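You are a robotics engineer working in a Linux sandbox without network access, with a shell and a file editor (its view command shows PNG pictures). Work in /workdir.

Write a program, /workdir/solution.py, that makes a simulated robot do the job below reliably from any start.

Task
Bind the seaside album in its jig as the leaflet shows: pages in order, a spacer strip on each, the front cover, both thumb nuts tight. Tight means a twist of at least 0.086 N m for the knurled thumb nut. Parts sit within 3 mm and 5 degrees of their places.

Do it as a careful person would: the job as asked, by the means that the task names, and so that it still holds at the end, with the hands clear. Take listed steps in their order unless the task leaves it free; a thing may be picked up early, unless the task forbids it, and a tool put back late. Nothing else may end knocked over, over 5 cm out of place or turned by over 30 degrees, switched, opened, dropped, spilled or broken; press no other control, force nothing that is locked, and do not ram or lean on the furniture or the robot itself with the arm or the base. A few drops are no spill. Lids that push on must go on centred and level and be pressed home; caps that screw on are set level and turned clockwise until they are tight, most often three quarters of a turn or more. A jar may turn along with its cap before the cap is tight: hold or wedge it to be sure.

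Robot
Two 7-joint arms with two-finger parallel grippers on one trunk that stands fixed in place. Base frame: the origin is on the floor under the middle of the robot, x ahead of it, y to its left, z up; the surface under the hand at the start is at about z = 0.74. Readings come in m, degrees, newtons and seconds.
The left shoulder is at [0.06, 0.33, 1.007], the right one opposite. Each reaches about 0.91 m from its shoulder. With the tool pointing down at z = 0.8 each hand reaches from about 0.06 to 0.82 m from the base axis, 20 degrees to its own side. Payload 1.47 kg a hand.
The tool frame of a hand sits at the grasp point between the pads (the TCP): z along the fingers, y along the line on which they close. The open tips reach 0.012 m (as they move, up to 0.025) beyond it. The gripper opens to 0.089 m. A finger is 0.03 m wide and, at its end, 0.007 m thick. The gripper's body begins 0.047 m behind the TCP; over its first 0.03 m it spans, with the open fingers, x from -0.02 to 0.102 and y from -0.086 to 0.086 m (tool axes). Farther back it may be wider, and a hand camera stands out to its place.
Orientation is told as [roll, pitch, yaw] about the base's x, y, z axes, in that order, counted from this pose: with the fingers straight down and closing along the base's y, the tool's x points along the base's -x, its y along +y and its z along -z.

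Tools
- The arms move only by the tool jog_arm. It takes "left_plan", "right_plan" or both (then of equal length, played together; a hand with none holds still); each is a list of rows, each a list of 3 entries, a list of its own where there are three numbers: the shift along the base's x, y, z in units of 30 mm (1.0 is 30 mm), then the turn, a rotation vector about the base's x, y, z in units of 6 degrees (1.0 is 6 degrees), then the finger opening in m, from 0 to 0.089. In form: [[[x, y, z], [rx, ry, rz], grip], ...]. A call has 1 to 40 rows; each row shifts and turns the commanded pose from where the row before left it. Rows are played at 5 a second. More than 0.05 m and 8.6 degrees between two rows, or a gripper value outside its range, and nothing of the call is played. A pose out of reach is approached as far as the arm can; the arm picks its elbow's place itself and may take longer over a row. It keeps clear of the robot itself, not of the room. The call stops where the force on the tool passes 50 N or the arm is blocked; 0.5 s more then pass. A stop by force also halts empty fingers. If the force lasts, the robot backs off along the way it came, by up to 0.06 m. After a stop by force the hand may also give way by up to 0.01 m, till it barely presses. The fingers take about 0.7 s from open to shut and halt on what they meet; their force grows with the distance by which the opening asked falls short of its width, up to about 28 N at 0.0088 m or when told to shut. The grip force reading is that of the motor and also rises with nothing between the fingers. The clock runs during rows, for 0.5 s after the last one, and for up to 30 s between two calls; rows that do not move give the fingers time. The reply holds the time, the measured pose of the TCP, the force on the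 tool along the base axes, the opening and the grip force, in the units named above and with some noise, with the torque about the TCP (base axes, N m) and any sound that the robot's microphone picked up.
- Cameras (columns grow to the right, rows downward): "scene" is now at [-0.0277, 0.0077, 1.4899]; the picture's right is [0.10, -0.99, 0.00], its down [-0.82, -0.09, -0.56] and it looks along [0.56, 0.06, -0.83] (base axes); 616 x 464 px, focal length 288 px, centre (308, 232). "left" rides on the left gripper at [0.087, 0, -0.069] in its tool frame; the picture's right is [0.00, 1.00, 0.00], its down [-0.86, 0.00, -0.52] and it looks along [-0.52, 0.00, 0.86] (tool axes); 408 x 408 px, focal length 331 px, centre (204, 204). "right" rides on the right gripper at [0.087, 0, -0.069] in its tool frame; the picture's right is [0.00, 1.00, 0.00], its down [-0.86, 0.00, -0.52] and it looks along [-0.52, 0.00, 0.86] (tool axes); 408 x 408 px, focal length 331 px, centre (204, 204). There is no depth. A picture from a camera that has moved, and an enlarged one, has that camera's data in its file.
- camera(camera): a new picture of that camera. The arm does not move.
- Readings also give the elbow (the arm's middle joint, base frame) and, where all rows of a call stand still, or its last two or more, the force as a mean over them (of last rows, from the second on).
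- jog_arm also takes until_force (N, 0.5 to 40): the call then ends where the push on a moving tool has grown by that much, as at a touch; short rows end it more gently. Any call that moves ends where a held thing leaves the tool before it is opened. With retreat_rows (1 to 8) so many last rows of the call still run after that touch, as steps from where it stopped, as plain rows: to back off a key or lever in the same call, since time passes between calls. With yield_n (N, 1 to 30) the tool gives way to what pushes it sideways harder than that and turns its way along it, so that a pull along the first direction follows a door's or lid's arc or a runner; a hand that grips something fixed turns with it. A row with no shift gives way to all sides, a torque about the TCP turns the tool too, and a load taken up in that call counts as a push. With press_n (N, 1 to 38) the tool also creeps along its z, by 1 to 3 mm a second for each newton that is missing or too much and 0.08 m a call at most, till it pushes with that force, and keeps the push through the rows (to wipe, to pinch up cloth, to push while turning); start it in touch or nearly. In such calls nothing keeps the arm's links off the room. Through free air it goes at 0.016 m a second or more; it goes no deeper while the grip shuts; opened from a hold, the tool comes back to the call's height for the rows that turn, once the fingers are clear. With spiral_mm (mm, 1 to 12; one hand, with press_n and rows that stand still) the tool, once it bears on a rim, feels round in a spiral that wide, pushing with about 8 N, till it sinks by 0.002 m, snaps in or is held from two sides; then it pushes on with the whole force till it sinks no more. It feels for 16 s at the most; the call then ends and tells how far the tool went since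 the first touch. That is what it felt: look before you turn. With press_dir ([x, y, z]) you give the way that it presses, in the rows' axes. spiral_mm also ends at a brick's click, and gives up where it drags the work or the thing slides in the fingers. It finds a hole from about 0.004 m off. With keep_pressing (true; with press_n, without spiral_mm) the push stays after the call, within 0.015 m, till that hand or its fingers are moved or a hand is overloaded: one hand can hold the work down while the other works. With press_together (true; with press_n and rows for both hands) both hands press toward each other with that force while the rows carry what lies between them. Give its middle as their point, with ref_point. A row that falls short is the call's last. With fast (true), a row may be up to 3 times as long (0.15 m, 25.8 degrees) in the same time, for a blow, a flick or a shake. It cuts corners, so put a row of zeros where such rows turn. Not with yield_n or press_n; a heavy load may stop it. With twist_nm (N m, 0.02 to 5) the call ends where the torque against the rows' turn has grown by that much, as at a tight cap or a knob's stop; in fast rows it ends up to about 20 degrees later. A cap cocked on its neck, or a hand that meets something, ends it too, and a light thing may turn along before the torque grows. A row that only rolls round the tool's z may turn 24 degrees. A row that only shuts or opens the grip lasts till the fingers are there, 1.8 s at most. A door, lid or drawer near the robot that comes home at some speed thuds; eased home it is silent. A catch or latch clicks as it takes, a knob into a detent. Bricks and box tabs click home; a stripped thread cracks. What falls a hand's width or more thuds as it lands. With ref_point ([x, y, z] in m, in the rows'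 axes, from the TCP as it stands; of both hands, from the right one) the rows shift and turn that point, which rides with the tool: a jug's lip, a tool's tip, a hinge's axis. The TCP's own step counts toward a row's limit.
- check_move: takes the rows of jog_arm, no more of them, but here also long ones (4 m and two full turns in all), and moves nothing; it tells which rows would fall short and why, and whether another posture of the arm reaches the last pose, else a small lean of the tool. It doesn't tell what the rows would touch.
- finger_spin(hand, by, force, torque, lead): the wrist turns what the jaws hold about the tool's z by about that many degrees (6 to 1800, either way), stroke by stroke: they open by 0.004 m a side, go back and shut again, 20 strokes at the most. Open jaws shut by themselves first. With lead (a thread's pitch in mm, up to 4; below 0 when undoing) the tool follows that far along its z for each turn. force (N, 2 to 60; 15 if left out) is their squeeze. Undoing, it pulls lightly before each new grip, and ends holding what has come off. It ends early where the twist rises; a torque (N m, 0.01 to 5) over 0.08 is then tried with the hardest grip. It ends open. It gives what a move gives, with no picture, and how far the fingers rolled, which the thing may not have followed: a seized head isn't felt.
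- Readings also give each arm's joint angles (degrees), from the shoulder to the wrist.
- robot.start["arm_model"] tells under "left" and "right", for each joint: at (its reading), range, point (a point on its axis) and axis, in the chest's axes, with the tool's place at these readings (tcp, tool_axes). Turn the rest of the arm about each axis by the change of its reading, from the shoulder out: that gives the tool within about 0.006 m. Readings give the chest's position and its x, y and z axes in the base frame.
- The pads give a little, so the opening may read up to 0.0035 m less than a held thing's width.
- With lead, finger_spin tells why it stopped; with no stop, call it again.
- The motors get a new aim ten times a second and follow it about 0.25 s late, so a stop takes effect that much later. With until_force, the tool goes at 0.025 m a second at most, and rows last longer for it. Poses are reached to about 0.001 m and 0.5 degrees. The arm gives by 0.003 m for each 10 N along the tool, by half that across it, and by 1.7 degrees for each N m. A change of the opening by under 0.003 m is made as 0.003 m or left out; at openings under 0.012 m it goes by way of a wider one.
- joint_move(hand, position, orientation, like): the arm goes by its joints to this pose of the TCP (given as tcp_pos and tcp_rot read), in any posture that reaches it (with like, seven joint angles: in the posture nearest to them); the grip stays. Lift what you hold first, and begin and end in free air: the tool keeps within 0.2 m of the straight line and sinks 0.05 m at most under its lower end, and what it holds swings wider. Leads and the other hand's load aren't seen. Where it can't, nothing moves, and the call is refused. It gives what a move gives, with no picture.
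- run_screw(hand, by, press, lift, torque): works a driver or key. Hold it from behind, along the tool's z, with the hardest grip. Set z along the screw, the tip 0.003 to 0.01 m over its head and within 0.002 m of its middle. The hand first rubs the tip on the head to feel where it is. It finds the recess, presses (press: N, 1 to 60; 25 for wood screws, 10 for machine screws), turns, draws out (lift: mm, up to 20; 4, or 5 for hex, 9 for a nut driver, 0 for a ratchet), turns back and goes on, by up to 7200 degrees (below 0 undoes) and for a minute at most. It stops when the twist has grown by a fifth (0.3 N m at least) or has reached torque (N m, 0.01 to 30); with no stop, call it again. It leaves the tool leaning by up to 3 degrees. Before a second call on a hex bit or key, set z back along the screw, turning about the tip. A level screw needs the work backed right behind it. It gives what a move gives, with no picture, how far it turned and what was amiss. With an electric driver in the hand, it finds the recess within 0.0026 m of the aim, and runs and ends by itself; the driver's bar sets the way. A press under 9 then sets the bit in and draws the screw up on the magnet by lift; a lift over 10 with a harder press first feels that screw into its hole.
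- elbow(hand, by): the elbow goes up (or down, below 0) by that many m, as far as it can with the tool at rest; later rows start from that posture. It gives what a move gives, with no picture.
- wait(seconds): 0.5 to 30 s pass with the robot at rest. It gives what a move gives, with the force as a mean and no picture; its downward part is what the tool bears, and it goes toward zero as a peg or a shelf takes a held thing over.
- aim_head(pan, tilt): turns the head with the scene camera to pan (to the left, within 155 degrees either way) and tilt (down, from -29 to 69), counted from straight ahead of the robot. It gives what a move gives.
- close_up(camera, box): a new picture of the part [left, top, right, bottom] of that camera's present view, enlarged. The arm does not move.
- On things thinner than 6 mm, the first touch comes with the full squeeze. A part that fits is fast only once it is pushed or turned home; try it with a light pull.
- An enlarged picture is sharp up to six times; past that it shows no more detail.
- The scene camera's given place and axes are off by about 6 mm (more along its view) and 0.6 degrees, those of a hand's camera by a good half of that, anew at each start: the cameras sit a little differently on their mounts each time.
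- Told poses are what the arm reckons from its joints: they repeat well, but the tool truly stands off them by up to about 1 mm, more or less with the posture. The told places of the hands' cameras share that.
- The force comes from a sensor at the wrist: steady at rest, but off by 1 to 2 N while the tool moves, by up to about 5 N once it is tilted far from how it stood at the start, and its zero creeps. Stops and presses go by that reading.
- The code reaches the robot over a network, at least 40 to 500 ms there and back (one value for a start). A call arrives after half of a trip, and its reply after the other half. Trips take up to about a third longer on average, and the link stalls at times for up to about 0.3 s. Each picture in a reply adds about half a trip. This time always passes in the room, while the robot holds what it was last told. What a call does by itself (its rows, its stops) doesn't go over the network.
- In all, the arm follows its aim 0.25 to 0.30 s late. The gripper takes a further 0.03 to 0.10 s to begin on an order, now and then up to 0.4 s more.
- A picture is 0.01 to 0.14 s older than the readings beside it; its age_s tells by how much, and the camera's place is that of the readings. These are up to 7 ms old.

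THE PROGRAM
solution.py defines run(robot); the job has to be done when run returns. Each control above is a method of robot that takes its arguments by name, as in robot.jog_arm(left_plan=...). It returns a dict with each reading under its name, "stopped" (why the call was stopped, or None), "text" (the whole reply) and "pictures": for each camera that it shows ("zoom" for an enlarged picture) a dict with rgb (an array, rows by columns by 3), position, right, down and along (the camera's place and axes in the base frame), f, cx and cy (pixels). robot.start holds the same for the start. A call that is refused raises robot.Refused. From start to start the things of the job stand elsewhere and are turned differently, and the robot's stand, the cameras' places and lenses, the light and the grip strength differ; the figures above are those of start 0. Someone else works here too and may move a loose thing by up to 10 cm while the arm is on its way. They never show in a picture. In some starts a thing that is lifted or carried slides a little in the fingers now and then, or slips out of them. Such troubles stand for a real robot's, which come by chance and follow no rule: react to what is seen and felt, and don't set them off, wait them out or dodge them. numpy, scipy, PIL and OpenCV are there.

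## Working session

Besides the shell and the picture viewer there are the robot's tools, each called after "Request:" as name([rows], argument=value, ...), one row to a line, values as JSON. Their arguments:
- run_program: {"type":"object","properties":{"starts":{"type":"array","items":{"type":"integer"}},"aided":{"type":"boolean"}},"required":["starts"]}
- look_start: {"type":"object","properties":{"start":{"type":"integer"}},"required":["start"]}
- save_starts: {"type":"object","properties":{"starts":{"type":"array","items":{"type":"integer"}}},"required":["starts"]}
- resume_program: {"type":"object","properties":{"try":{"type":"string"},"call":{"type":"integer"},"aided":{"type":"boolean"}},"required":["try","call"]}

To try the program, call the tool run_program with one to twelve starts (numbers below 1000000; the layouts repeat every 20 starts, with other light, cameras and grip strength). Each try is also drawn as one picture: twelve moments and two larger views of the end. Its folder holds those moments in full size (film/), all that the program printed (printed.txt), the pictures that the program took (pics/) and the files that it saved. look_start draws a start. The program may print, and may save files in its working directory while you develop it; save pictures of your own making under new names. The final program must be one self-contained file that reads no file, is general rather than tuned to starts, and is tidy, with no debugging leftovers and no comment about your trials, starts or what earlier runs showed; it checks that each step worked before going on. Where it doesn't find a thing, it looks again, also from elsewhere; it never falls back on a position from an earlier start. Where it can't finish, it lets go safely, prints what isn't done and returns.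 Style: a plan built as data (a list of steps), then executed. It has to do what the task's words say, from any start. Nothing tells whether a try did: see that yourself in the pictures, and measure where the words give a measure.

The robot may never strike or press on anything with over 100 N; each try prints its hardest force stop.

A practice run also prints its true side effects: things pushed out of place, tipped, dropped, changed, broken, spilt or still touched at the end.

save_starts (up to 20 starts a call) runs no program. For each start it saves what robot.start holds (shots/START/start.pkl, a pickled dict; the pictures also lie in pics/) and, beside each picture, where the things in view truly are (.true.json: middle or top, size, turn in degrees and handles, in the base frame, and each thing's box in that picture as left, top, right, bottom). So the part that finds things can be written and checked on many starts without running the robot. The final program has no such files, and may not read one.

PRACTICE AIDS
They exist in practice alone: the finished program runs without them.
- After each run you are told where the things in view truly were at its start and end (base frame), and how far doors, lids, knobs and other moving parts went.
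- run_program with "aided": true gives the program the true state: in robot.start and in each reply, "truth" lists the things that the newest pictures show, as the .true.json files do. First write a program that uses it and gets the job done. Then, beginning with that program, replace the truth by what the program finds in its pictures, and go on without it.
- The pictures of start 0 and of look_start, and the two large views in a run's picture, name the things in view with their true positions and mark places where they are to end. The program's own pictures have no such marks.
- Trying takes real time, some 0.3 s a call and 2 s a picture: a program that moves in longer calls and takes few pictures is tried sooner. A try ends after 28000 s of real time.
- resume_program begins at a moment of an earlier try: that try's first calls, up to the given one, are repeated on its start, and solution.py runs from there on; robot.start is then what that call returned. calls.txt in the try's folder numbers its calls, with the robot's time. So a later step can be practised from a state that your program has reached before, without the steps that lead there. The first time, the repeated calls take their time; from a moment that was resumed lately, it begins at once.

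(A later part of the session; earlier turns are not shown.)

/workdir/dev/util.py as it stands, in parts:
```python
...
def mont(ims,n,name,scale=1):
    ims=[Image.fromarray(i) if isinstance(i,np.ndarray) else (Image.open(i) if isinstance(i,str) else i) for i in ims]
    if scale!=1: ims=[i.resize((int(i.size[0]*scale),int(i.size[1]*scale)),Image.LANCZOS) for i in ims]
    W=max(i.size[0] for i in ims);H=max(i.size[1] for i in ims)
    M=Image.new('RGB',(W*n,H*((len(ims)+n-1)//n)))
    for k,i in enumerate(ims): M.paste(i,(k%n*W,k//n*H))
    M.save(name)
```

Request:
run_program(starts=[2012,2015,1026,2023])

```text
start 2012: the program ran to its end; ended at 114 s after 87 calls; force stops 0; side effects: none; picture: runs/019_start2012/film.png
truly, at the start (base frame, m): whale album page middle [0.55, -0.09, 0.825], turned 90.0 degrees; spacer strip middle [0.57, 0.27, 0.762], turned -90.0 degrees; seahorse album page middle [0.55, -0.002, 0.825], turned 90.0 degrees; spacer strip middle [0.57, 0.322, 0.762], turned -90.0 degrees; octopus album page middle [0.55, -0.134, 0.825], turned 90.0 degrees; spacer strip middle [0.57, 0.374, 0.762], turned -90.0 degrees; compass album page middle [0.55, -0.046, 0.825], turned 90.0 degrees; spacer strip middle [0.57, 0.426, 0.762], turned -90.0 degrees; album front cover middle [0.55, -0.181, 0.828], turned -3.0 degrees; knurled thumb nut middle [0.445, 0.29, 0.755], turned 90.0 degrees; knurled thumb nut middle [0.461, 0.381, 0.755], turned -115.0 degrees; album back cover middle [0.55, 0.13, 0.792], turned -90.0 degrees; album project board middle [0.53, 0.13, 0.76], turned -90.0 degrees
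truly, at the end (base frame, m): whale album page middle [0.55, 0.13, 0.78], turned -90.0 degrees; spacer strip middle [0.57, 0.27, 0.762], turned -90.0 degrees; seahorse album page middle [0.55, -0.002, 0.825], turned 90.0 degrees; spacer strip middle [0.57, 0.322, 0.762], turned -90.0 degrees; octopus album page middle [0.55, -0.134, 0.825], turned 90.0 degrees; spacer strip middle [0.57, 0.374, 0.762], turned -90.0 degrees; compass album page middle [0.55, -0.046, 0.825], turned 90.0 degrees; spacer strip middle [0.57, 0.426, 0.762], turned -90.0 degrees; album front cover middle [0.55, -0.181, 0.828], turned -3.0 degrees; knurled thumb nut middle [0.445, 0.29, 0.755], turned 90.0 degrees; cotton cloth middle [0.698, 0.669, 0.759], its own corners [[0.769, 0.781, 0.755], [0.673, 0.745, 0.741], [0.564, 0.737, 0.741], [0.744, 0.563, 0.741]], 31% lying open; album back cover middle [0.55, 0.13, 0.792], turned -90.0 degrees; album project board middle [0.53, 0.13, 0.76], turned -90.0 degrees
page 1: the posts' tips do not show
page 1: the left arm finds no free way to [ 0.446 -0.101  0.964]
page 1: the posts' tips do not show
page 1: the left arm finds no free way to [ 0.446 -0.101  0.964]
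page 1: the posts' tips do not show
page 1: the left arm finds no free way to [ 0.446 -0.101  0.964]
Not done: page 1, spacer strip 1, page 2, spacer strip 2, page 3, spacer strip 3, page 4, spacer strip 4, the front cover, screwing on the far nut, screwing on the near nut, tightening the far nut, tightening the near nut, taking the hands away
cpu 4.8

start 2015: the program ran to its end; ended at 404 s after 249 calls; force stops 0; side effects: none; picture: runs/019_start2015/film.png
truly, at the start (base frame, m): whale album page middle [0.65, -0.19, 0.825], turned 90.0 degrees; spacer strip middle [0.67, 0.17, 0.762], turned -90.0 degrees; seahorse album page middle [0.65, -0.102, 0.825], turned 90.0 degrees; spacer strip middle [0.67, 0.222, 0.762], turned -90.0 degrees; octopus album page middle [0.65, -0.234, 0.825], turned 90.0 degrees; spacer strip middle [0.67, 0.274, 0.762], turned -90.0 degrees; compass album page middle [0.65, -0.146, 0.825], turned 90.0 degrees; spacer strip middle [0.67, 0.326, 0.762], turned -90.0 degrees; album front cover middle [0.65, -0.279, 0.828], turned 90.0 degrees; knurled thumb nut middle [0.559, 0.175, 0.755], turned -103.0 degrees; knurled thumb nut middle [0.545, 0.27, 0.755], turned 90.0 degrees; album back cover middle [0.65, 0.03, 0.792], turned -90.0 degrees; album project board middle [0.63, 0.03, 0.76], turned -90.0 degrees
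truly, at the end (base frame, m): whale album page middle [0.649, 0.03, 0.78], turned -91.0 degrees; spacer strip middle [0.65, 0.096, 0.781], turned -90.0 degrees; seahorse album page middle [0.65, 0.03, 0.785], turned -89.0 degrees; spacer strip middle [0.65, 0.096, 0.786], turned -90.0 degrees; octopus album page middle [0.651, 0.03, 0.79], turned -89.0 degrees; spacer strip middle [0.65, 0.096, 0.791], turned -90.0 degrees; compass album page middle [0.652, 0.03, 0.794], turned -89.0 degrees; spacer strip middle [0.67, 0.326, 0.762], turned -90.0 degrees; album front cover middle [0.65, -0.279, 0.828], turned 90.0 degrees; knurled thumb nut middle [0.559, 0.175, 0.755], turned -103.0 degrees; knurled thumb nut middle [0.545, 0.27, 0.755], turned 90.0 degrees; cotton cloth middle [0.798, 0.569, 0.759], its own corners [[0.869, 0.681, 0.755], [0.773, 0.645, 0.741], [0.664, 0.637, 0.741], [0.844, 0.463, 0.741]], 31% lying open; album back cover middle [0.65, 0.03, 0.792], turned -90.0 degrees; album project board middle [0.63, 0.03, 0.76], turned -90.0 degrees
spacer strip 1: the part does not go on the posts
page 4: the left arm finds no free way to [ 0.545 -0.2    0.964]
page 4: the left arm finds no free way to [ 0.546 -0.201  0.964]
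page 4: the left arm finds no free way to [ 0.547 -0.201  0.964]
Not done: page 4, spacer strip 4, the front cover, screwing on the far nut, screwing on the near nut, tightening the far nut, tightening the near nut, taking the hands away
cpu 8.0

start 1026: the program ran to its end; ended at 335 s after 216 calls; force stops 0; side effects: none; picture: runs/019_start1026/film.png
truly, at the start (base frame, m): whale album page middle [0.4, -0.14, 0.825], turned 90.0 degrees; spacer strip middle [0.42, 0.22, 0.762], turned -90.0 degrees; seahorse album page middle [0.4, -0.052, 0.825], turned 90.0 degrees; spacer strip middle [0.42, 0.272, 0.762], turned -90.0 degrees; octopus album page middle [0.4, -0.184, 0.825], turned 90.0 degrees; spacer strip middle [0.42, 0.324, 0.762], turned -90.0 degrees; compass album page middle [0.4, -0.096, 0.825], turned 90.0 degrees; spacer strip middle [0.42, 0.376, 0.762], turned -90.0 degrees; album front cover middle [0.4, -0.231, 0.828], turned -3.0 degrees; knurled thumb nut middle [0.295, 0.24, 0.755], turned 90.0 degrees; knurled thumb nut middle [0.295, 0.32, 0.755], turned 90.0 degrees; album back cover middle [0.4, 0.08, 0.792], turned -90.0 degrees; album project board middle [0.38, 0.08, 0.76], turned -90.0 degrees; album leaflet middle [0.661, 0.046, 0.873], turned -88.0 degrees
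truly, at the end (base frame, m): whale album page middle [0.399, 0.08, 0.78], turned -90.0 degrees; spacer strip middle [0.4, 0.146, 0.781], turned -90.0 degrees; seahorse album page middle [0.4, 0.08, 0.785], turned -90.0 degrees; spacer strip middle [0.4, 0.146, 0.786], turned -89.0 degrees; octopus album page middle [0.4, 0.08, 0.79], turned -90.0 degrees; spacer strip middle [0.4, 0.146, 0.791], turned -90.0 degrees; compass album page middle [0.402, 0.08, 0.794], turned -89.0 degrees; spacer strip middle [0.42, 0.376, 0.762], turned -90.0 degrees; album front cover middle [0.4, -0.231, 0.828], turned -1.0 degrees; knurled thumb nut middle [0.295, 0.24, 0.755], turned 90.0 degrees; knurled thumb nut middle [0.295, 0.32, 0.755], turned 90.0 degrees; cotton cloth middle [0.548, 0.619, 0.759], its own corners [[0.619, 0.731, 0.755], [0.523, 0.695, 0.741], [0.414, 0.687, 0.741], [0.594, 0.513, 0.741]], 31% lying open; album back cover middle [0.4, 0.08, 0.792], turned -90.0 degrees; album project board middle [0.38, 0.08, 0.76], turned -90.0 degrees
page 4: the left arm finds no free way to [ 0.297 -0.152  0.964]
page 4: the left arm finds no free way to [ 0.297 -0.152  0.964]
page 4: the left arm finds no free way to [ 0.297 -0.152  0.964]
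Not done: page 4, spacer strip 4, the front cover, screwing on the far nut, screwing on the near nut, tightening the far nut, tightening the near nut, taking the hands away
cpu 7.2

start 2023: the program ran to its end; ended at 429 s after 221 calls; force stops 0; side effects: none; picture: runs/019_start2023/film.png
truly, at the start (base frame, m): whale album page middle [0.4, -0.24, 0.825], turned 90.0 degrees; spacer strip middle [0.42, 0.12, 0.762], turned -90.0 degrees; seahorse album page middle [0.4, -0.152, 0.825], turned 90.0 degrees; spacer strip middle [0.42, 0.172, 0.762], turned -90.0 degrees; octopus album page middle [0.4, -0.284, 0.825], turned 90.0 degrees; spacer strip middle [0.42, 0.224, 0.762], turned -90.0 degrees; compass album page middle [0.4, -0.196, 0.825], turned 90.0 degrees; spacer strip middle [0.42, 0.276, 0.762], turned -90.0 degrees; album front cover middle [0.4, -0.331, 0.828], turned -3.0 degrees; knurled thumb nut middle [0.295, 0.14, 0.755], turned 90.0 degrees; knurled thumb nut middle [0.295, 0.22, 0.755], turned 90.0 degrees; album back cover middle [0.4, -0.02, 0.792], turned -90.0 degrees; album leaflet middle [0.664, -0.019, 0.873], turned -91.0 degrees; album project board middle [0.38, -0.02, 0.76], turned -90.0 degrees
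truly, at the end (base frame, m): whale album page middle [0.399, -0.02, 0.78], turned -91.0 degrees; spacer strip middle [0.401, 0.046, 0.781], turned -90.0 degrees; seahorse album page middle [0.399, -0.02, 0.785], turned -91.0 degrees; spacer strip middle [0.401, 0.045, 0.786], turned -89.0 degrees; octopus album page middle [0.401, -0.02, 0.79], turned -89.0 degrees; spacer strip middle [0.401, 0.045, 0.791], turned -90.0 degrees; compass album page middle [0.402, -0.02, 0.794], turned -89.0 degrees; spacer strip middle [0.42, 0.276, 0.762], turned -90.0 degrees; album front cover middle [0.4, -0.331, 0.828], turned -1.0 degrees; knurled thumb nut middle [0.295, 0.14, 0.755], turned 90.0 degrees; knurled thumb nut middle [0.295, 0.22, 0.755], turned 90.0 degrees; cotton cloth middle [0.548, 0.519, 0.759], its own corners [[0.62, 0.631, 0.755], [0.523, 0.595, 0.741], [0.414, 0.587, 0.741], [0.594, 0.413, 0.741]], 31% lying open; album back cover middle [0.401, -0.021, 0.792], turned -90.0 degrees; album project board middle [0.38, -0.02, 0.76], turned -90.0 degrees
page 4: the left arm finds no free way to [ 0.299 -0.249  0.964]
page 4: the left arm finds no free way to [ 0.3   -0.25   0.964]
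page 4: the left arm finds no free way to [ 0.299 -0.25   0.964]
Not done: page 4, spacer strip 4, the front cover, screwing on the far nut, screwing on the near nut, tightening the far nut, tightening the near nut, taking the hands away
cpu 8.0
```

```bash
cd /workdir/runs; for d in 019_*; do echo $d; grep -E "^>> (top|lowered|face|calib|strip )" $d/log.txt | cut -c1-170; done; cd ../dev; python - <<'E'
import util,re
ims=[]
L=open('../runs/019_start2012/log.txt').read().split('\n')
i=[k for k,l in enumerate(L) if 'tips do not' in l][0]
ims+=[f'../runs/019_start2012/p{int(l.split()[0]):03d}.png' for l in L[i-9:i] if 'close_up' in l][:4]
for d in ('2015','1026'):
    L=open(f'../runs/019_start{d}/log.txt').read().split('\n')
    i=[k for k,l in enumerate(L) if l.startswith('>> top')][-1]
    ims.append(f'../runs/019_start{d}/p{int(L[i-2].split()[0]):03d}.png')
util.mont(ims,3,'/workdir/view/a.png')
E
```

```text
019_start1026
>> face 0.7780534705314622 -0.0077732022141867585
>> calibration 5 [ 0.9913 -1.473   0.0987 -0.2108  0.1131 -0.0288 -1.2935 -0.165   0.0765] 0.14745711830663893
>> top [236.5766 233.3372 193.9149] [213.9645 209.2323 174.5206] [0.0983 0.1066 0.1026] (array(52.8016, dtype=float32), array(0.1843, dtype=float32))
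>> strip at [0.4206 0.2204 0.7633] [0.4198 0.2196 0.7636] -0.02577980494241347
>> strip [ 0.     -0.0014  0.    ] [ 0.      0.     -0.0351] 0.070030382451434
>> lowered 0 -0.023146577276765723 -0.028 -0.02
>> top [154.4856 132.2793  98.2671] [183.4316 178.778  146.8892] [-0.1668 -0.2917 -0.3858] (array(52.3591, dtype=float32), array(0.1992, dtype=float32))
>> top [114.5094 194.92   198.6501] [102.5605 175.7063 178.8692] [0.1053 0.101  0.1022] (array(182.4869, dtype=float32), array(0.4266, dtype=float32))
>> strip at [0.4207 0.2724 0.7643] [0.4199 0.2716 0.7635] -0.04148988498906599
>> strip [-0.0002 -0.001   0.    ] [-0.0015  0.003   0.4281] 0.0699268349306921
>> lowered 0 -0.01820451465351758 -0.023 -0.015
>> top [158.5764 136.0909 101.3592] [ 84.8672 148.8673 151.4414] [ 0.5989 -0.0867 -0.3859] (array(182.3199, dtype=float32), array(0.4396, dtype=float32))
>> top [132.997  123.1573 197.6306] [119.9448 111.2428 179.6912] [0.0994 0.0976 0.0927] (array(247.6279, dtype=float32), array(0.3809, dtype=float32))
>> strip at [0.4208 0.3242 0.7646] [0.4201 0.3235 0.7638] -0.026730771836891626
>> strip [-0.0004 -0.0002  0.    ] [ 0.    -0.     0.683] 0.07009917722316841
>> lowered 0 -0.005599509822421744 -0.018000000000000002 -0.010000000000000002
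>> lowered 0.001 0.0019004901775782068 -0.018000000000000002 -0.010000000000000002
>> lowered -0.001 -0.013203526679074762 -0.018000000000000002 -0.010000000000000002
>> top [162.0342 139.5438 103.8358] [112.0756 103.9935 169.7776] [ 0.3554  0.2823 -0.4737] (array(247.3714, dtype=float32), array(0.3875, dtype=float32))
>> top [193.7585 134.9943  99.3201] [172.9906 117.958   86.9503] [0.1104 0.1298 0.1262] (array(21.6232, dtype=float32), array(0.4974, dtype=float32))
>> top [192.2156 135.2641  99.3141] [172.7629 117.735   86.1589] [0.1038 0.1335 0.1348] (array(21.8762, dtype=float32), array(0.5013, dtype=float32))
>> top [202.3744 141.5682 103.9703] [180.0297 122.8136  90.4047] [0.114  0.1369 0.1329] (array(21.6964, dtype=float32), array(0.4978, dtype=float32))
>> top [204.1502 142.7838 104.8159] [181.1709 123.5287  90.9787] [0.1164 0.1396 0.1347] (array(21.6538, dtype=float32), array(0.4978, dtype=float32))
019_start2012
>> face 0.7782534705314622 0.0021544936792978753
>> calibration 5 [-1.067  -0.9694 -0.5754 -0.2503  0.254  -0.5447  0.3223 -0.314   0.5908] 0.2769550644370969
>> top [216.8973 215.6742 180.5768] [193.806  191.8257 160.0551] [0.1099 0.1144 0.1172] (array(56.4796, dtype=float32), array(0.1741, dtype=float32))
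019_start2015
>> face 0.7778534705314623 -0.002635953934356894
>> calibration 5 [-2.1223 -4.5065  0.2215 -0.3331 -0.0938  0.0761  2.3485 -3.3764 -0.1223] 0.3356972635629313
>> top [253.9847 249.031  205.8052] [243.2814 225.4364 185.7617] [0.0422 0.0975 0.0999] (array(41.3855, dtype=float32), array(0.2364, dtype=float32))
>> strip at [0.6704 0.1693 0.7645] [0.6711 0.1699 0.7644] -0.4616836668183928
>> strip [-0.      0.0003 -0.    ] [ 0.0004 -0.     -0.2286] 0.07017790783696039
>> lowered 0 -0.004614383108524578 -0.028 -0.02
>> lowered 0.001 -0.00471477267561915 -0.028 -0.02
>> lowered -0.001 -0.00471477267561915 -0.028 -0.02
>> lowered 0.002 0.0032856168914754402 -0.028 -0.02
>> lowered -0.002 0.00338526875819134 -0.028 -0.02
>> top [193.853  180.2341 146.7945] [197.2473 182.9937 149.0608] [-0.0169 -0.0148 -0.0148] (array(42.252, dtype=float32), array(0.2443, dtype=float32))
>> strip at [0.6705 0.1689 0.7645] [0.671  0.1695 0.7644] -0.8474124003486179
>> strip [ 0.0005  0.001  -0.    ] [-0.0009  0.     -0.4982] 0.0699626206740933
>> lowered 0 -0.0045211487168667075 -0.028 -0.02
>> lowered 0.001 -0.022621148716866712 -0.028 -0.02
>> top [143.7055 115.6865  85.5628] [175.1793 162.7364 131.4292] [-0.192  -0.3292 -0.4098] (array(42.9356, dtype=float32), array(0.2497, dtype=float32))
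>> top [106.6755 173.878  175.1309] [ 94.8042 156.5873 157.0936] [0.1124 0.1017 0.1055] (array(180.4877, dtype=float32), array(0.3965, dtype=float32))
>> strip at [0.6708 0.221  0.7641] [0.6709 0.222  0.7644] -0.48507090576528517
>> strip [ 0.0009  0.0006 -0.    ] [-0.0013  0.     -0.739 ] 0.07012311917145833
>> lowered 0 -0.01898285959502999 -0.023 -0.015
>> top [155.0686 124.9975  92.4278] [ 85.3566 141.811  143.0256] [ 0.5718 -0.1216 -0.4183] (array(181.2637, dtype=float32), array(0.4032, dtype=float32))
>> top [131.017  114.8295 182.1807] [111.8531  97.712  158.5331] [0.1519 0.1541 0.1351] (array(253.9501, dtype=float32), array(0.3836, dtype=float32))
>> strip at [0.6711 0.2728 0.7637] [0.671  0.274  0.7644] -0.48282349323891116
>> strip [0.0004 0.0001 0.    ] [-0.     -0.     -0.7606] 0.06991480406687083
>> lowered 0 -0.01299126085819513 -0.018000000000000002 -0.010000000000000002
>> top [149.995  121.2673  89.4346] [105.8005  93.1468 152.1359] [ 0.3357  0.2519 -0.5092] (array(252.8705, dtype=float32), array(0.3877, dtype=float32))
>> top [204.9299 135.2954  98.6462] [182.05   117.3037  85.1324] [0.1154 0.1372 0.1397] (array(19.9167, dtype=float32), array(0.5324, dtype=float32))
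>> top [229.1597 151.1733 110.4913] [200.903  130.8861  95.6859] [0.1286 0.1391 0.1372] (array(20.0729, dtype=float32), array(0.5237, dtype=float32))
>> top [205.9074 136.2605  98.9196] [181.7497 117.6856  85.4361] [0.1217 0.141  0.139 ] (array(20.0903, dtype=float32), array(0.5299, dtype=float32))
>> top [219.1775 145.2837 105.4449] [192.1452 124.4182  90.9404] [0.1285 0.1495 0.1408] (array(19.8476, dtype=float32), array(0.5267, dtype=float32))
019_start2023
>> face 0.7781534705314622 -0.0033229384544025686
>> calibration 5 [-0.3553  2.7752 -0.2715  0.0121  0.2497 -0.2298 -0.4442  2.8352  0.2044] 0.25953369309966723
>> top [197.0657 182.6489 141.3548] [190.1949 176.4059 135.188 ] [0.0346 0.0338 0.043 ] (array(44.9593, dtype=float32), array(0.2892, dtype=float32))
>> strip at [0.4219 0.1205 0.7631] [0.421  0.1203 0.7632] 0.3198695909165336
>> strip [ 0.0001  0.0006 -0.    ] [0.0023 0.0024 0.6691] 0.06966835230041486
>> lowered 0 -0.022957207307338745 -0.028 -0.02
>> top [127.1854 102.187   70.1633] [157.7739 146.037  109.9589] [-0.2082 -0.3429 -0.4249] (array(45.2721, dtype=float32), array(0.3031, dtype=float32))
>> top [ 90.2774 146.6201 138.4677] [ 84.5763 138.4307 130.0449] [0.0617 0.0555 0.0605] (array(170.6572, dtype=float32), array(0.389, dtype=float32))
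>> strip at [0.4216 0.1726 0.7632] [0.4212 0.1723 0.7629] 0.3319379658407171
>> strip [-0.001   0.0018  0.    ] [-0.     -0.      0.0563] 0.07019637488934882
>> lowered 0 -0.006526578960473595 -0.023 -0.015
>> lowered 0.001 0.0012734210395263235 -0.023 -0.015
>> lowered -0.001 -0.018726578960473694 -0.023 -0.015
>> top [133.1283 106.904   73.2879] [ 74.0435 123.5703 115.9071] [ 0.5582 -0.1388 -0.4346] (array(170.7164, dtype=float32), array(0.4008, dtype=float32))
>> top [120.0184 103.9672 154.7618] [104.3586  90.6623 137.1931] [0.1338 0.1302 0.1165] (array(257.661, dtype=float32), array(0.3392, dtype=float32))
>> strip at [0.4216 0.2245 0.7638] [0.4212 0.2244 0.7632] 0.33134507510576894
>> strip [-0.001   0.0013  0.    ] [-0.0025 -0.0025  0.4816] 0.07015793066481857
>> lowered 0 -0.013273197092936173 -0.018000000000000002 -0.010000000000000002
>> top [134.2439 108.0997  73.8804] [ 97.7906  85.0163 131.3302] [ 0.3035  0.2283 -0.5471] (array(256.5492, dtype=float32), array(0.3527, dtype=float32))
>> top [195.2469 129.0402  86.3624] [171.5604 112.957   75.3458] [0.1259 0.1278 0.1285] (array(23.4546, dtype=float32), array(0.5608, dtype=float32))
>> top [185.2974 121.5321  81.9077] [163.145  106.8386  70.9102] [0.1238 0.1234 0.1353] (array(23.3719, dtype=float32), array(0.5654, dtype=float32))
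>> top [185.0893 122.6441  81.4864] [162.2259 106.7868  70.603 ] [0.1281 0.1327 0.1345] (array(23.6952, dtype=float32), array(0.5648, dtype=float32))
>> top [197.5377 131.4128  88.0019] [173.8561 114.5303  76.1012] [0.1243 0.1321 0.1369] (array(23.587, dtype=float32), array(0.5623, dtype=float32))
```

View /workdir/view/a.png

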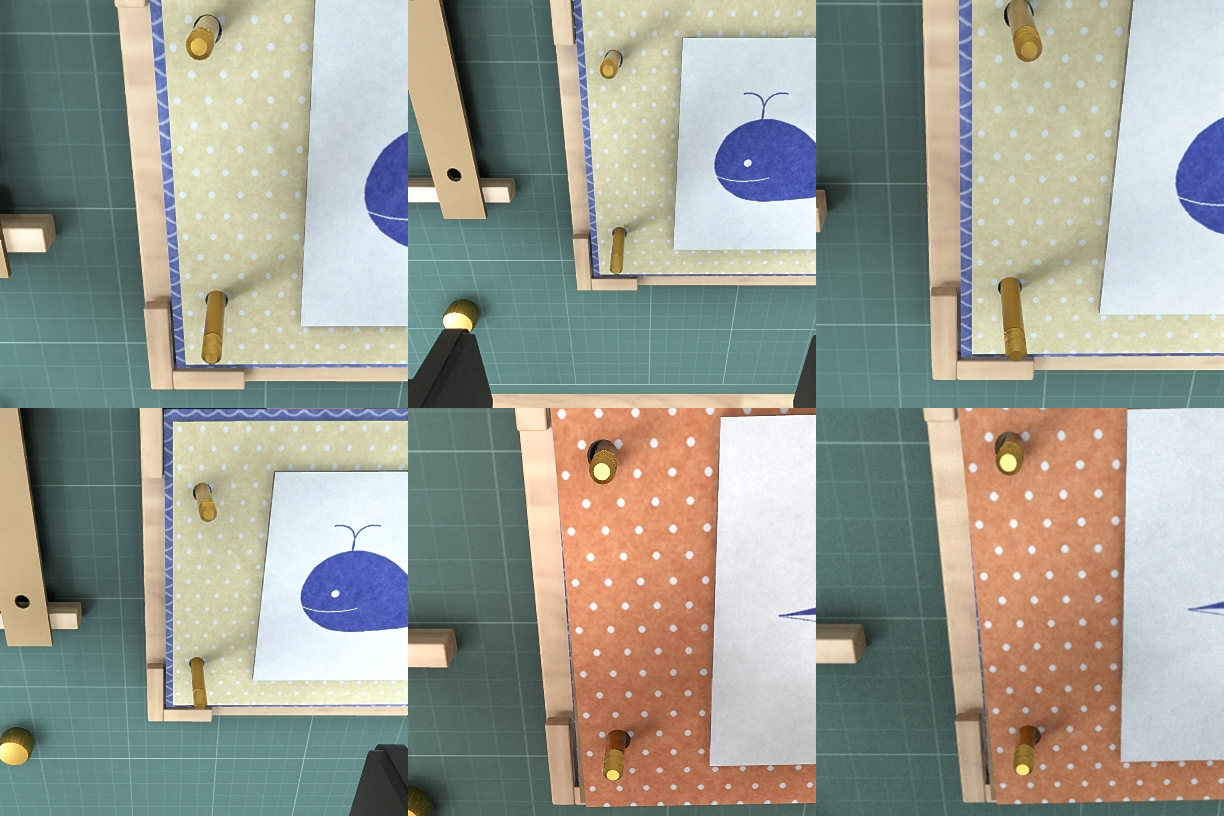

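```bash
cd /workdir/dev; ls; wc -l p*.py; cat p0_head.py p1_geom.py
```

```text
build.sh
cal.pkl
coll.py
devhook.py
e1.py
e2.py
e3.py
e4.py
e5.py
e6.py
e7.py
kin.py
lg.sh
lib0.py
mock.py
old
ov.py
p0_head.py
p1_geom.py
p2_arm.py
p3_pic.py
p4_find.py
p5_job.py
scan.py
scan2.py
scan3.py
solution_dev015.py
t1.py
t2.py
t3.py
t4.py
t5.py
t6.py
t7.py
t8.py
util.py
v1.py
v10.py
v2.py
v3.py
v4.py
v5.py
v6.py
v7.py
v8.py
v9.py
   48 p0_head.py
  195 p1_geom.py
  282 p2_arm.py
   84 p3_pic.py
  179 p4_find.py
  532 p5_job.py
 1320 total
"""Bind the seaside album: pages in the leaflet's order, a spacer on each, the cover, two nuts.

The right hand takes the cards from the rack by their faces and threads them on the posts while
the left hand's camera watches. The left hand adds the spacer strips and the nuts.
Lengths are in metres and angles in degrees, except joint values (radians).
"""
from dataclasses import dataclass
from functools import partial
from itertools import combinations
from typing import Callable

import cv2
import numpy as np
from scipy import ndimage
from scipy.optimize import least_squares, linear_sum_assignment
from scipy.spatial.transform import Rotation

# ---------------------------------------------------------------------------------------------
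# The kit. The jig's frame lies in the middle of the back cover's face, with y toward the spine.
# A card's or a strip's frame lies on its face, between its holes.

BENCH_Z = 0.74
JIG_HEIGHT = 0.038
MAT, MAT_MIDDLE, MAT_HALF = -0.029, (-0.02, 0), (0.16, 0.33)
POST_HEIGHT, POST_OFFSET, SPACING = 0.032, 0.066, 0.07
PAIR = np.array([[-SPACING / 2, 0, 0], [SPACING / 2, 0, 0]])
TIP_RADIUS, HOLE_RADIUS = 0.0016, 0.0032
SLOT_LENGTH, SLOT_WIDTH, SLOT_TOP = 0.124, 0.017, -0.008
STRIP_WIDTH, STRIP_THICKNESS, STRIP_TOP = 0.02, 0.003, -0.014
NUT_WIDTH, NUT_HEIGHT, NUT_TOP_RADIUS = 0.018, 0.013, 0.0078


@dataclass(frozen=True)
class Card:
    name: str
    hue: float
    length: float = 0.152
    width: float = 0.114
    thickness: float = 0.002


PAGES = [Card("compass page", 18), Card("whale page", 50), Card("seahorse page", 178),
         Card("octopus page", 258)]
COVER = Card("front cover", 228, length=0.158, width=0.12, thickness=0.003)
LAYER = PAGES[0].thickness + STRIP_THICKNESS
ALBUM_TOP = len(PAGES) * LAYER + COVER.thickness
NUT_PITCH_MM, TIGHT = 0.7, 0.086

# ---------------------------------------------------------------------------------------------
# Poses

UP = np.array([0.0, 0.0, 1.0])
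TOOL_DOWN = np.diag([-1.0, 1.0, -1.0])


class Trouble(Exception):
    """A step cannot be done."""


def rot(axis, degrees):
    return Rotation.from_euler(axis, degrees, degrees=True).as_matrix()


def pose(position=(0, 0, 0), axes=np.eye(3)):
    matrix = np.eye(4)
    matrix[:3, :3], matrix[:3, 3] = axes, position
    return matrix


def apply(frame, points):
    return np.asarray(points, float) @ frame[:3, :3].T + frame[:3, 3]


def shifted(frame, by):
    return pose(frame[:3, 3] + by, frame[:3, :3])


def hand_down(position, yaw):
    return pose(position, rot("z", yaw) @ TOOL_DOWN)


def difference(start, goal):
    """The shift and the rotation vector (degrees) that lead from one pose to another."""
    turn = Rotation.from_matrix(goal[:3, :3] @ start[:3, :3].T)
    return goal[:3, 3] - start[:3, 3], turn.as_rotvec(degrees=True)


def heading(vector):
    return np.degrees(np.arctan2(vector[1], vector[0]))


def length(vector):
    return float(np.linalg.norm(vector))


# ---------------------------------------------------------------------------------------------
# The arms' kinematics and bulk. The robot keeps clear of itself but not of the room, so the
# postures are chosen here.

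LINK_OFFSETS = np.array([[0, 0, 0], [0, 0, 0], [0, -0.293, 0], [0.0525, 0, 0],
                         [0.0775, -0.3425, 0], [0, 0, 0], [0.076, 0.097, 0]])
LINK_TWISTS = [rot("x", angle) for angle in (0, -90, 90, 90, 90, 90, -90)]
FLANGE_TO_TCP = 0.15
JOINT_LOW = np.radians([-175, -116, -175, -1, -175, -95, -175])
JOINT_HIGH = np.radians([175, 118, 175, 183, 175, 178, 175])

# Balls that cover the arm: link, centre in that link's frame, radius.
BALLS = np.array([
    (0, 0, 0, -0.22, 0.055), (0, 0, 0, -0.15, 0.05), (1, 0, 0, -0.08, 0.048), (1, 0, 0, 0, 0.05),
    (2, 0, 0, 0.085, 0.048), (2, 0, -0.06, 0.085, 0.046), (2, 0, -0.12, 0.08, 0.046),
    (2, 0, -0.115, 0, 0.05), (2, 0, -0.18, 0, 0.047),
    (3, 0, 0, -0.06, 0.045), (3, 0.015, 0, 0, 0.047), (3, 0.0525, 0, 0, 0.047),
    (4, 0, 0, 0.07, 0.045), (4, 0.06, -0.07, 0.055, 0.045), (4, 0.0775, -0.085, 0, 0.048),
    (4, 0.0775, -0.15, 0, 0.043),
    (5, 0, 0, -0.14, 0.04), (5, 0, 0.04, -0.08, 0.036), (5, 0, 0.058, -0.04, 0.036),
    (5, 0, 0.058, 0, 0.036),
    (6, 0, 0, 0.02, 0.046), (6, 0.04, 0, 0.005, 0.043), (6, 0.076, -0.003, 0, 0.043),
    (6, 0.076, 0.06, 0, 0.041),
    (7, 0, 0, 0.02, 0.042), (7, 0, 0.022, 0.065, 0.036), (7, 0, -0.022, 0.065, 0.036),
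    (7, -0.05, 0, 0.05, 0.024), (7, 0.06, 0, 0.05, 0.016), (7, 0.087, 0, 0.078, 0.025),
    (7, 0, 0.055, 0.095, 0.028), (7, 0, -0.055, 0.095, 0.028), (7, 0, 0.02, 0.15, 0.03),
    (7, 0, -0.02, 0.15, 0.03)])
BALL_LINK, BALL_CENTRE, BALL_RADIUS = BALLS[:, 0].astype(int), BALLS[:, 1:4], BALLS[:, 4]
BALL_PAIRS = np.nonzero((BALL_LINK[None] - BALL_LINK[:, None] >= 3) & (BALL_LINK[None] >= 5))


def link_frames(shoulder, postures):
    """Origins and axes of the base and the seven links, for rows of joint values."""
    count = len(postures)
    origins, axes = [np.tile(shoulder, (count, 1))], [np.tile(np.eye(3), (count, 1, 1))]
    for offset, twist, angle in zip(LINK_OFFSETS, LINK_TWISTS, postures.T):
        origins.append(origins[-1] + axes[-1] @ offset)
        axes.append(axes[-1] @ twist @ Rotation.from_rotvec(np.outer(angle, UP)).as_matrix())
    return np.stack(origins, 1), np.stack(axes, 1)


def tool_poses(shoulder, postures):
    origins, axes = link_frames(shoulder, postures)
    return [pose(o + a[:, 2] * FLANGE_TO_TCP, a) for o, a in zip(origins[:, 7], axes[:, 7])]


def ball_centres(shoulder, postures):
    origins, axes = link_frames(shoulder, postures)
    return origins[:, BALL_LINK] + np.einsum("nkij,kj->nki", axes[:, BALL_LINK], BALL_CENTRE)


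def postures_for(shoulder, goal):
    """All postures that put the tool at a pose, for a range of values of the last joint."""
    upper, fore = LINK_OFFSETS[3] + [0, 0, 0.293], LINK_OFFSETS[4]
    flange = goal[:3, 3] - goal[:3, 2] * FLANGE_TO_TCP - shoulder
    found = []
    for q7 in np.radians(np.arange(-171, 172, 3)):
        link6 = goal[:3, :3] @ rot("z", -np.degrees(q7)) @ LINK_TWISTS[6].T
        wrist = flange - link6 @ LINK_OFFSETS[6]
        bend = (upper @ upper + fore @ fore - wrist @ wrist) / (2 * length(upper) * length(fore))
        if abs(bend) > 1:
            continue
        q4 = np.arccos(bend) - np.arctan2(upper[0], upper[2]) - np.arctan2(fore[0], -fore[1])
        elbow = LINK_TWISTS[3] @ rot("z", np.degrees(q4))
        reach, forearm = (upper + elbow @ fore) / length(wrist), -elbow[:, 1]
        plane = np.column_stack([reach, np.cross([0, 1, 0], reach), [0, 1, 0]])
        ahead = wrist / length(wrist)
        side = np.cross(ahead, [0.1, 0.2, 1])
        side /= length(side)
        third = np.cross(ahead, side)
        # The arm's plane swings about the shoulder-wrist line till joints 5 and 6 are square.
        swing = (forearm @ plane[:, 1]) * np.array([side @ link6[:, 2], third @ link6[:, 2]])
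        needed = -(forearm @ reach) * (ahead @ link6[:, 2])
        if length(swing) <= abs(needed):
            continue
        for sign in (1, -1):
            angle = np.arctan2(swing[1], swing[0]) + sign * np.arccos(needed / length(swing))
            across = side * np.cos(angle) + third * np.sin(angle)
            link3 = np.column_stack([ahead, across, np.cross(ahead, across)]) @ plane.T
            rest = (link3 @ elbow @ LINK_TWISTS[4]).T @ link6
            q5, q6 = np.arctan2(rest[0, 2], -rest[1, 2]), np.arctan2(rest[2, 0], rest[2, 1])
            for lean in (1, -1):
                q1 = np.arctan2(lean * link3[1, 2], lean * link3[0, 2])
                q2 = lean * np.arccos(np.clip(link3[2, 2], -1, 1))
                q3 = np.arctan2(lean * link3[2, 1], -lean * link3[2, 0])
                found.append([q1, q2, q3, q4, q5, q6, q7])
    found = np.reshape(found, (-1, 7))
    return found[np.all((found > JOINT_LOW) & (found < JOINT_HIGH), axis=1)]


def nudged(shoulder, postures, goal):
    """The postures after one least step toward a pose, in which joints near their ends lag."""
    origins, axes = link_frames(shoulder, postures)
    tcp, spin = origins[:, 7] + axes[:, 7, :, 2] * FLANGE_TO_TCP, axes[:, 1:, :, 2]
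    rates = np.concatenate([np.cross(spin, tcp[:, None] - origins[:, 1:]), spin], 2)
    askew = Rotation.from_matrix(goal[:3, :3] @ axes[:, 7].transpose(0, 2, 1)).as_rotvec()
    error = np.hstack([goal[:3, 3] - tcp, askew])[..., None]

    def least_step(weights):
        weighted = rates * weights[..., None]
        normal = rates.transpose(0, 2, 1) @ weighted + 1e-5 * np.eye(6)
        return (weighted @ np.linalg.solve(normal, error))[..., 0]

    rising = least_step(np.ones_like(postures)) > 0
    travel = np.where(rising, JOINT_HIGH - postures, postures - JOINT_LOW)
    return postures + least_step(np.clip(travel / np.radians(8), 0.1, 1) ** 2)


def follow(shoulder, postures, poses):
    """The postures (start, step, joint) that straight moves through these poses lead to."""
    track, here = [postures], tool_poses(shoulder, postures[:1])[0]
    for goal in poses:
        shift, turn = difference(here, goal)
        steps = int(max(length(shift) / 0.02, length(turn) / 6)) + 1
        for part in np.arange(1, steps + 1) / steps:
            axes = Rotation.from_rotvec(turn * part, degrees=True).as_matrix() @ here[:3, :3]
            aim = pose(here[:3, 3] + shift * part, axes)
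            track.append(nudged(shoulder, nudged(shoulder, track[-1], aim), aim))
        here = goal
    return np.stack(track, 1)


class Room:
    """What the arms must keep clear of: bench, side wall, head and boxes round the things."""

    HEAD = [(np.eye(4), (-0.12, -0.03, 0), (-0.06, 0.03, 1.6)),
            (np.eye(4), (-0.13, -0.08, 1.4), (0.03, 0.08, 1.6))]

    def __init__(self):
        self.wall_y = -np.inf
        self.boxes = []

    def gaps(self, centres, at_work):
        """Gap of each ball. A hand at work may come close to the bench and to the parts."""
        def to_boxes(boxes):
            gap = np.full(centres.shape[:2], np.inf)
            for frame, low, high in boxes:
                local = apply(np.linalg.inv(frame), centres)
                outside = np.maximum(np.maximum(low - local, local - high), 0)
                gap = np.minimum(gap, np.linalg.norm(outside, axis=2))
            return gap

        near = np.minimum(centres[..., 2] - BENCH_Z, to_boxes(self.boxes))
        near[:, (BALL_LINK < 2) | (at_work & (BALL_LINK == 7))] = np.inf
        far = np.minimum(centres[..., 1] - self.wall_y, to_boxes(self.HEAD))
        return np.minimum(near, far) - BALL_RADIUS
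```

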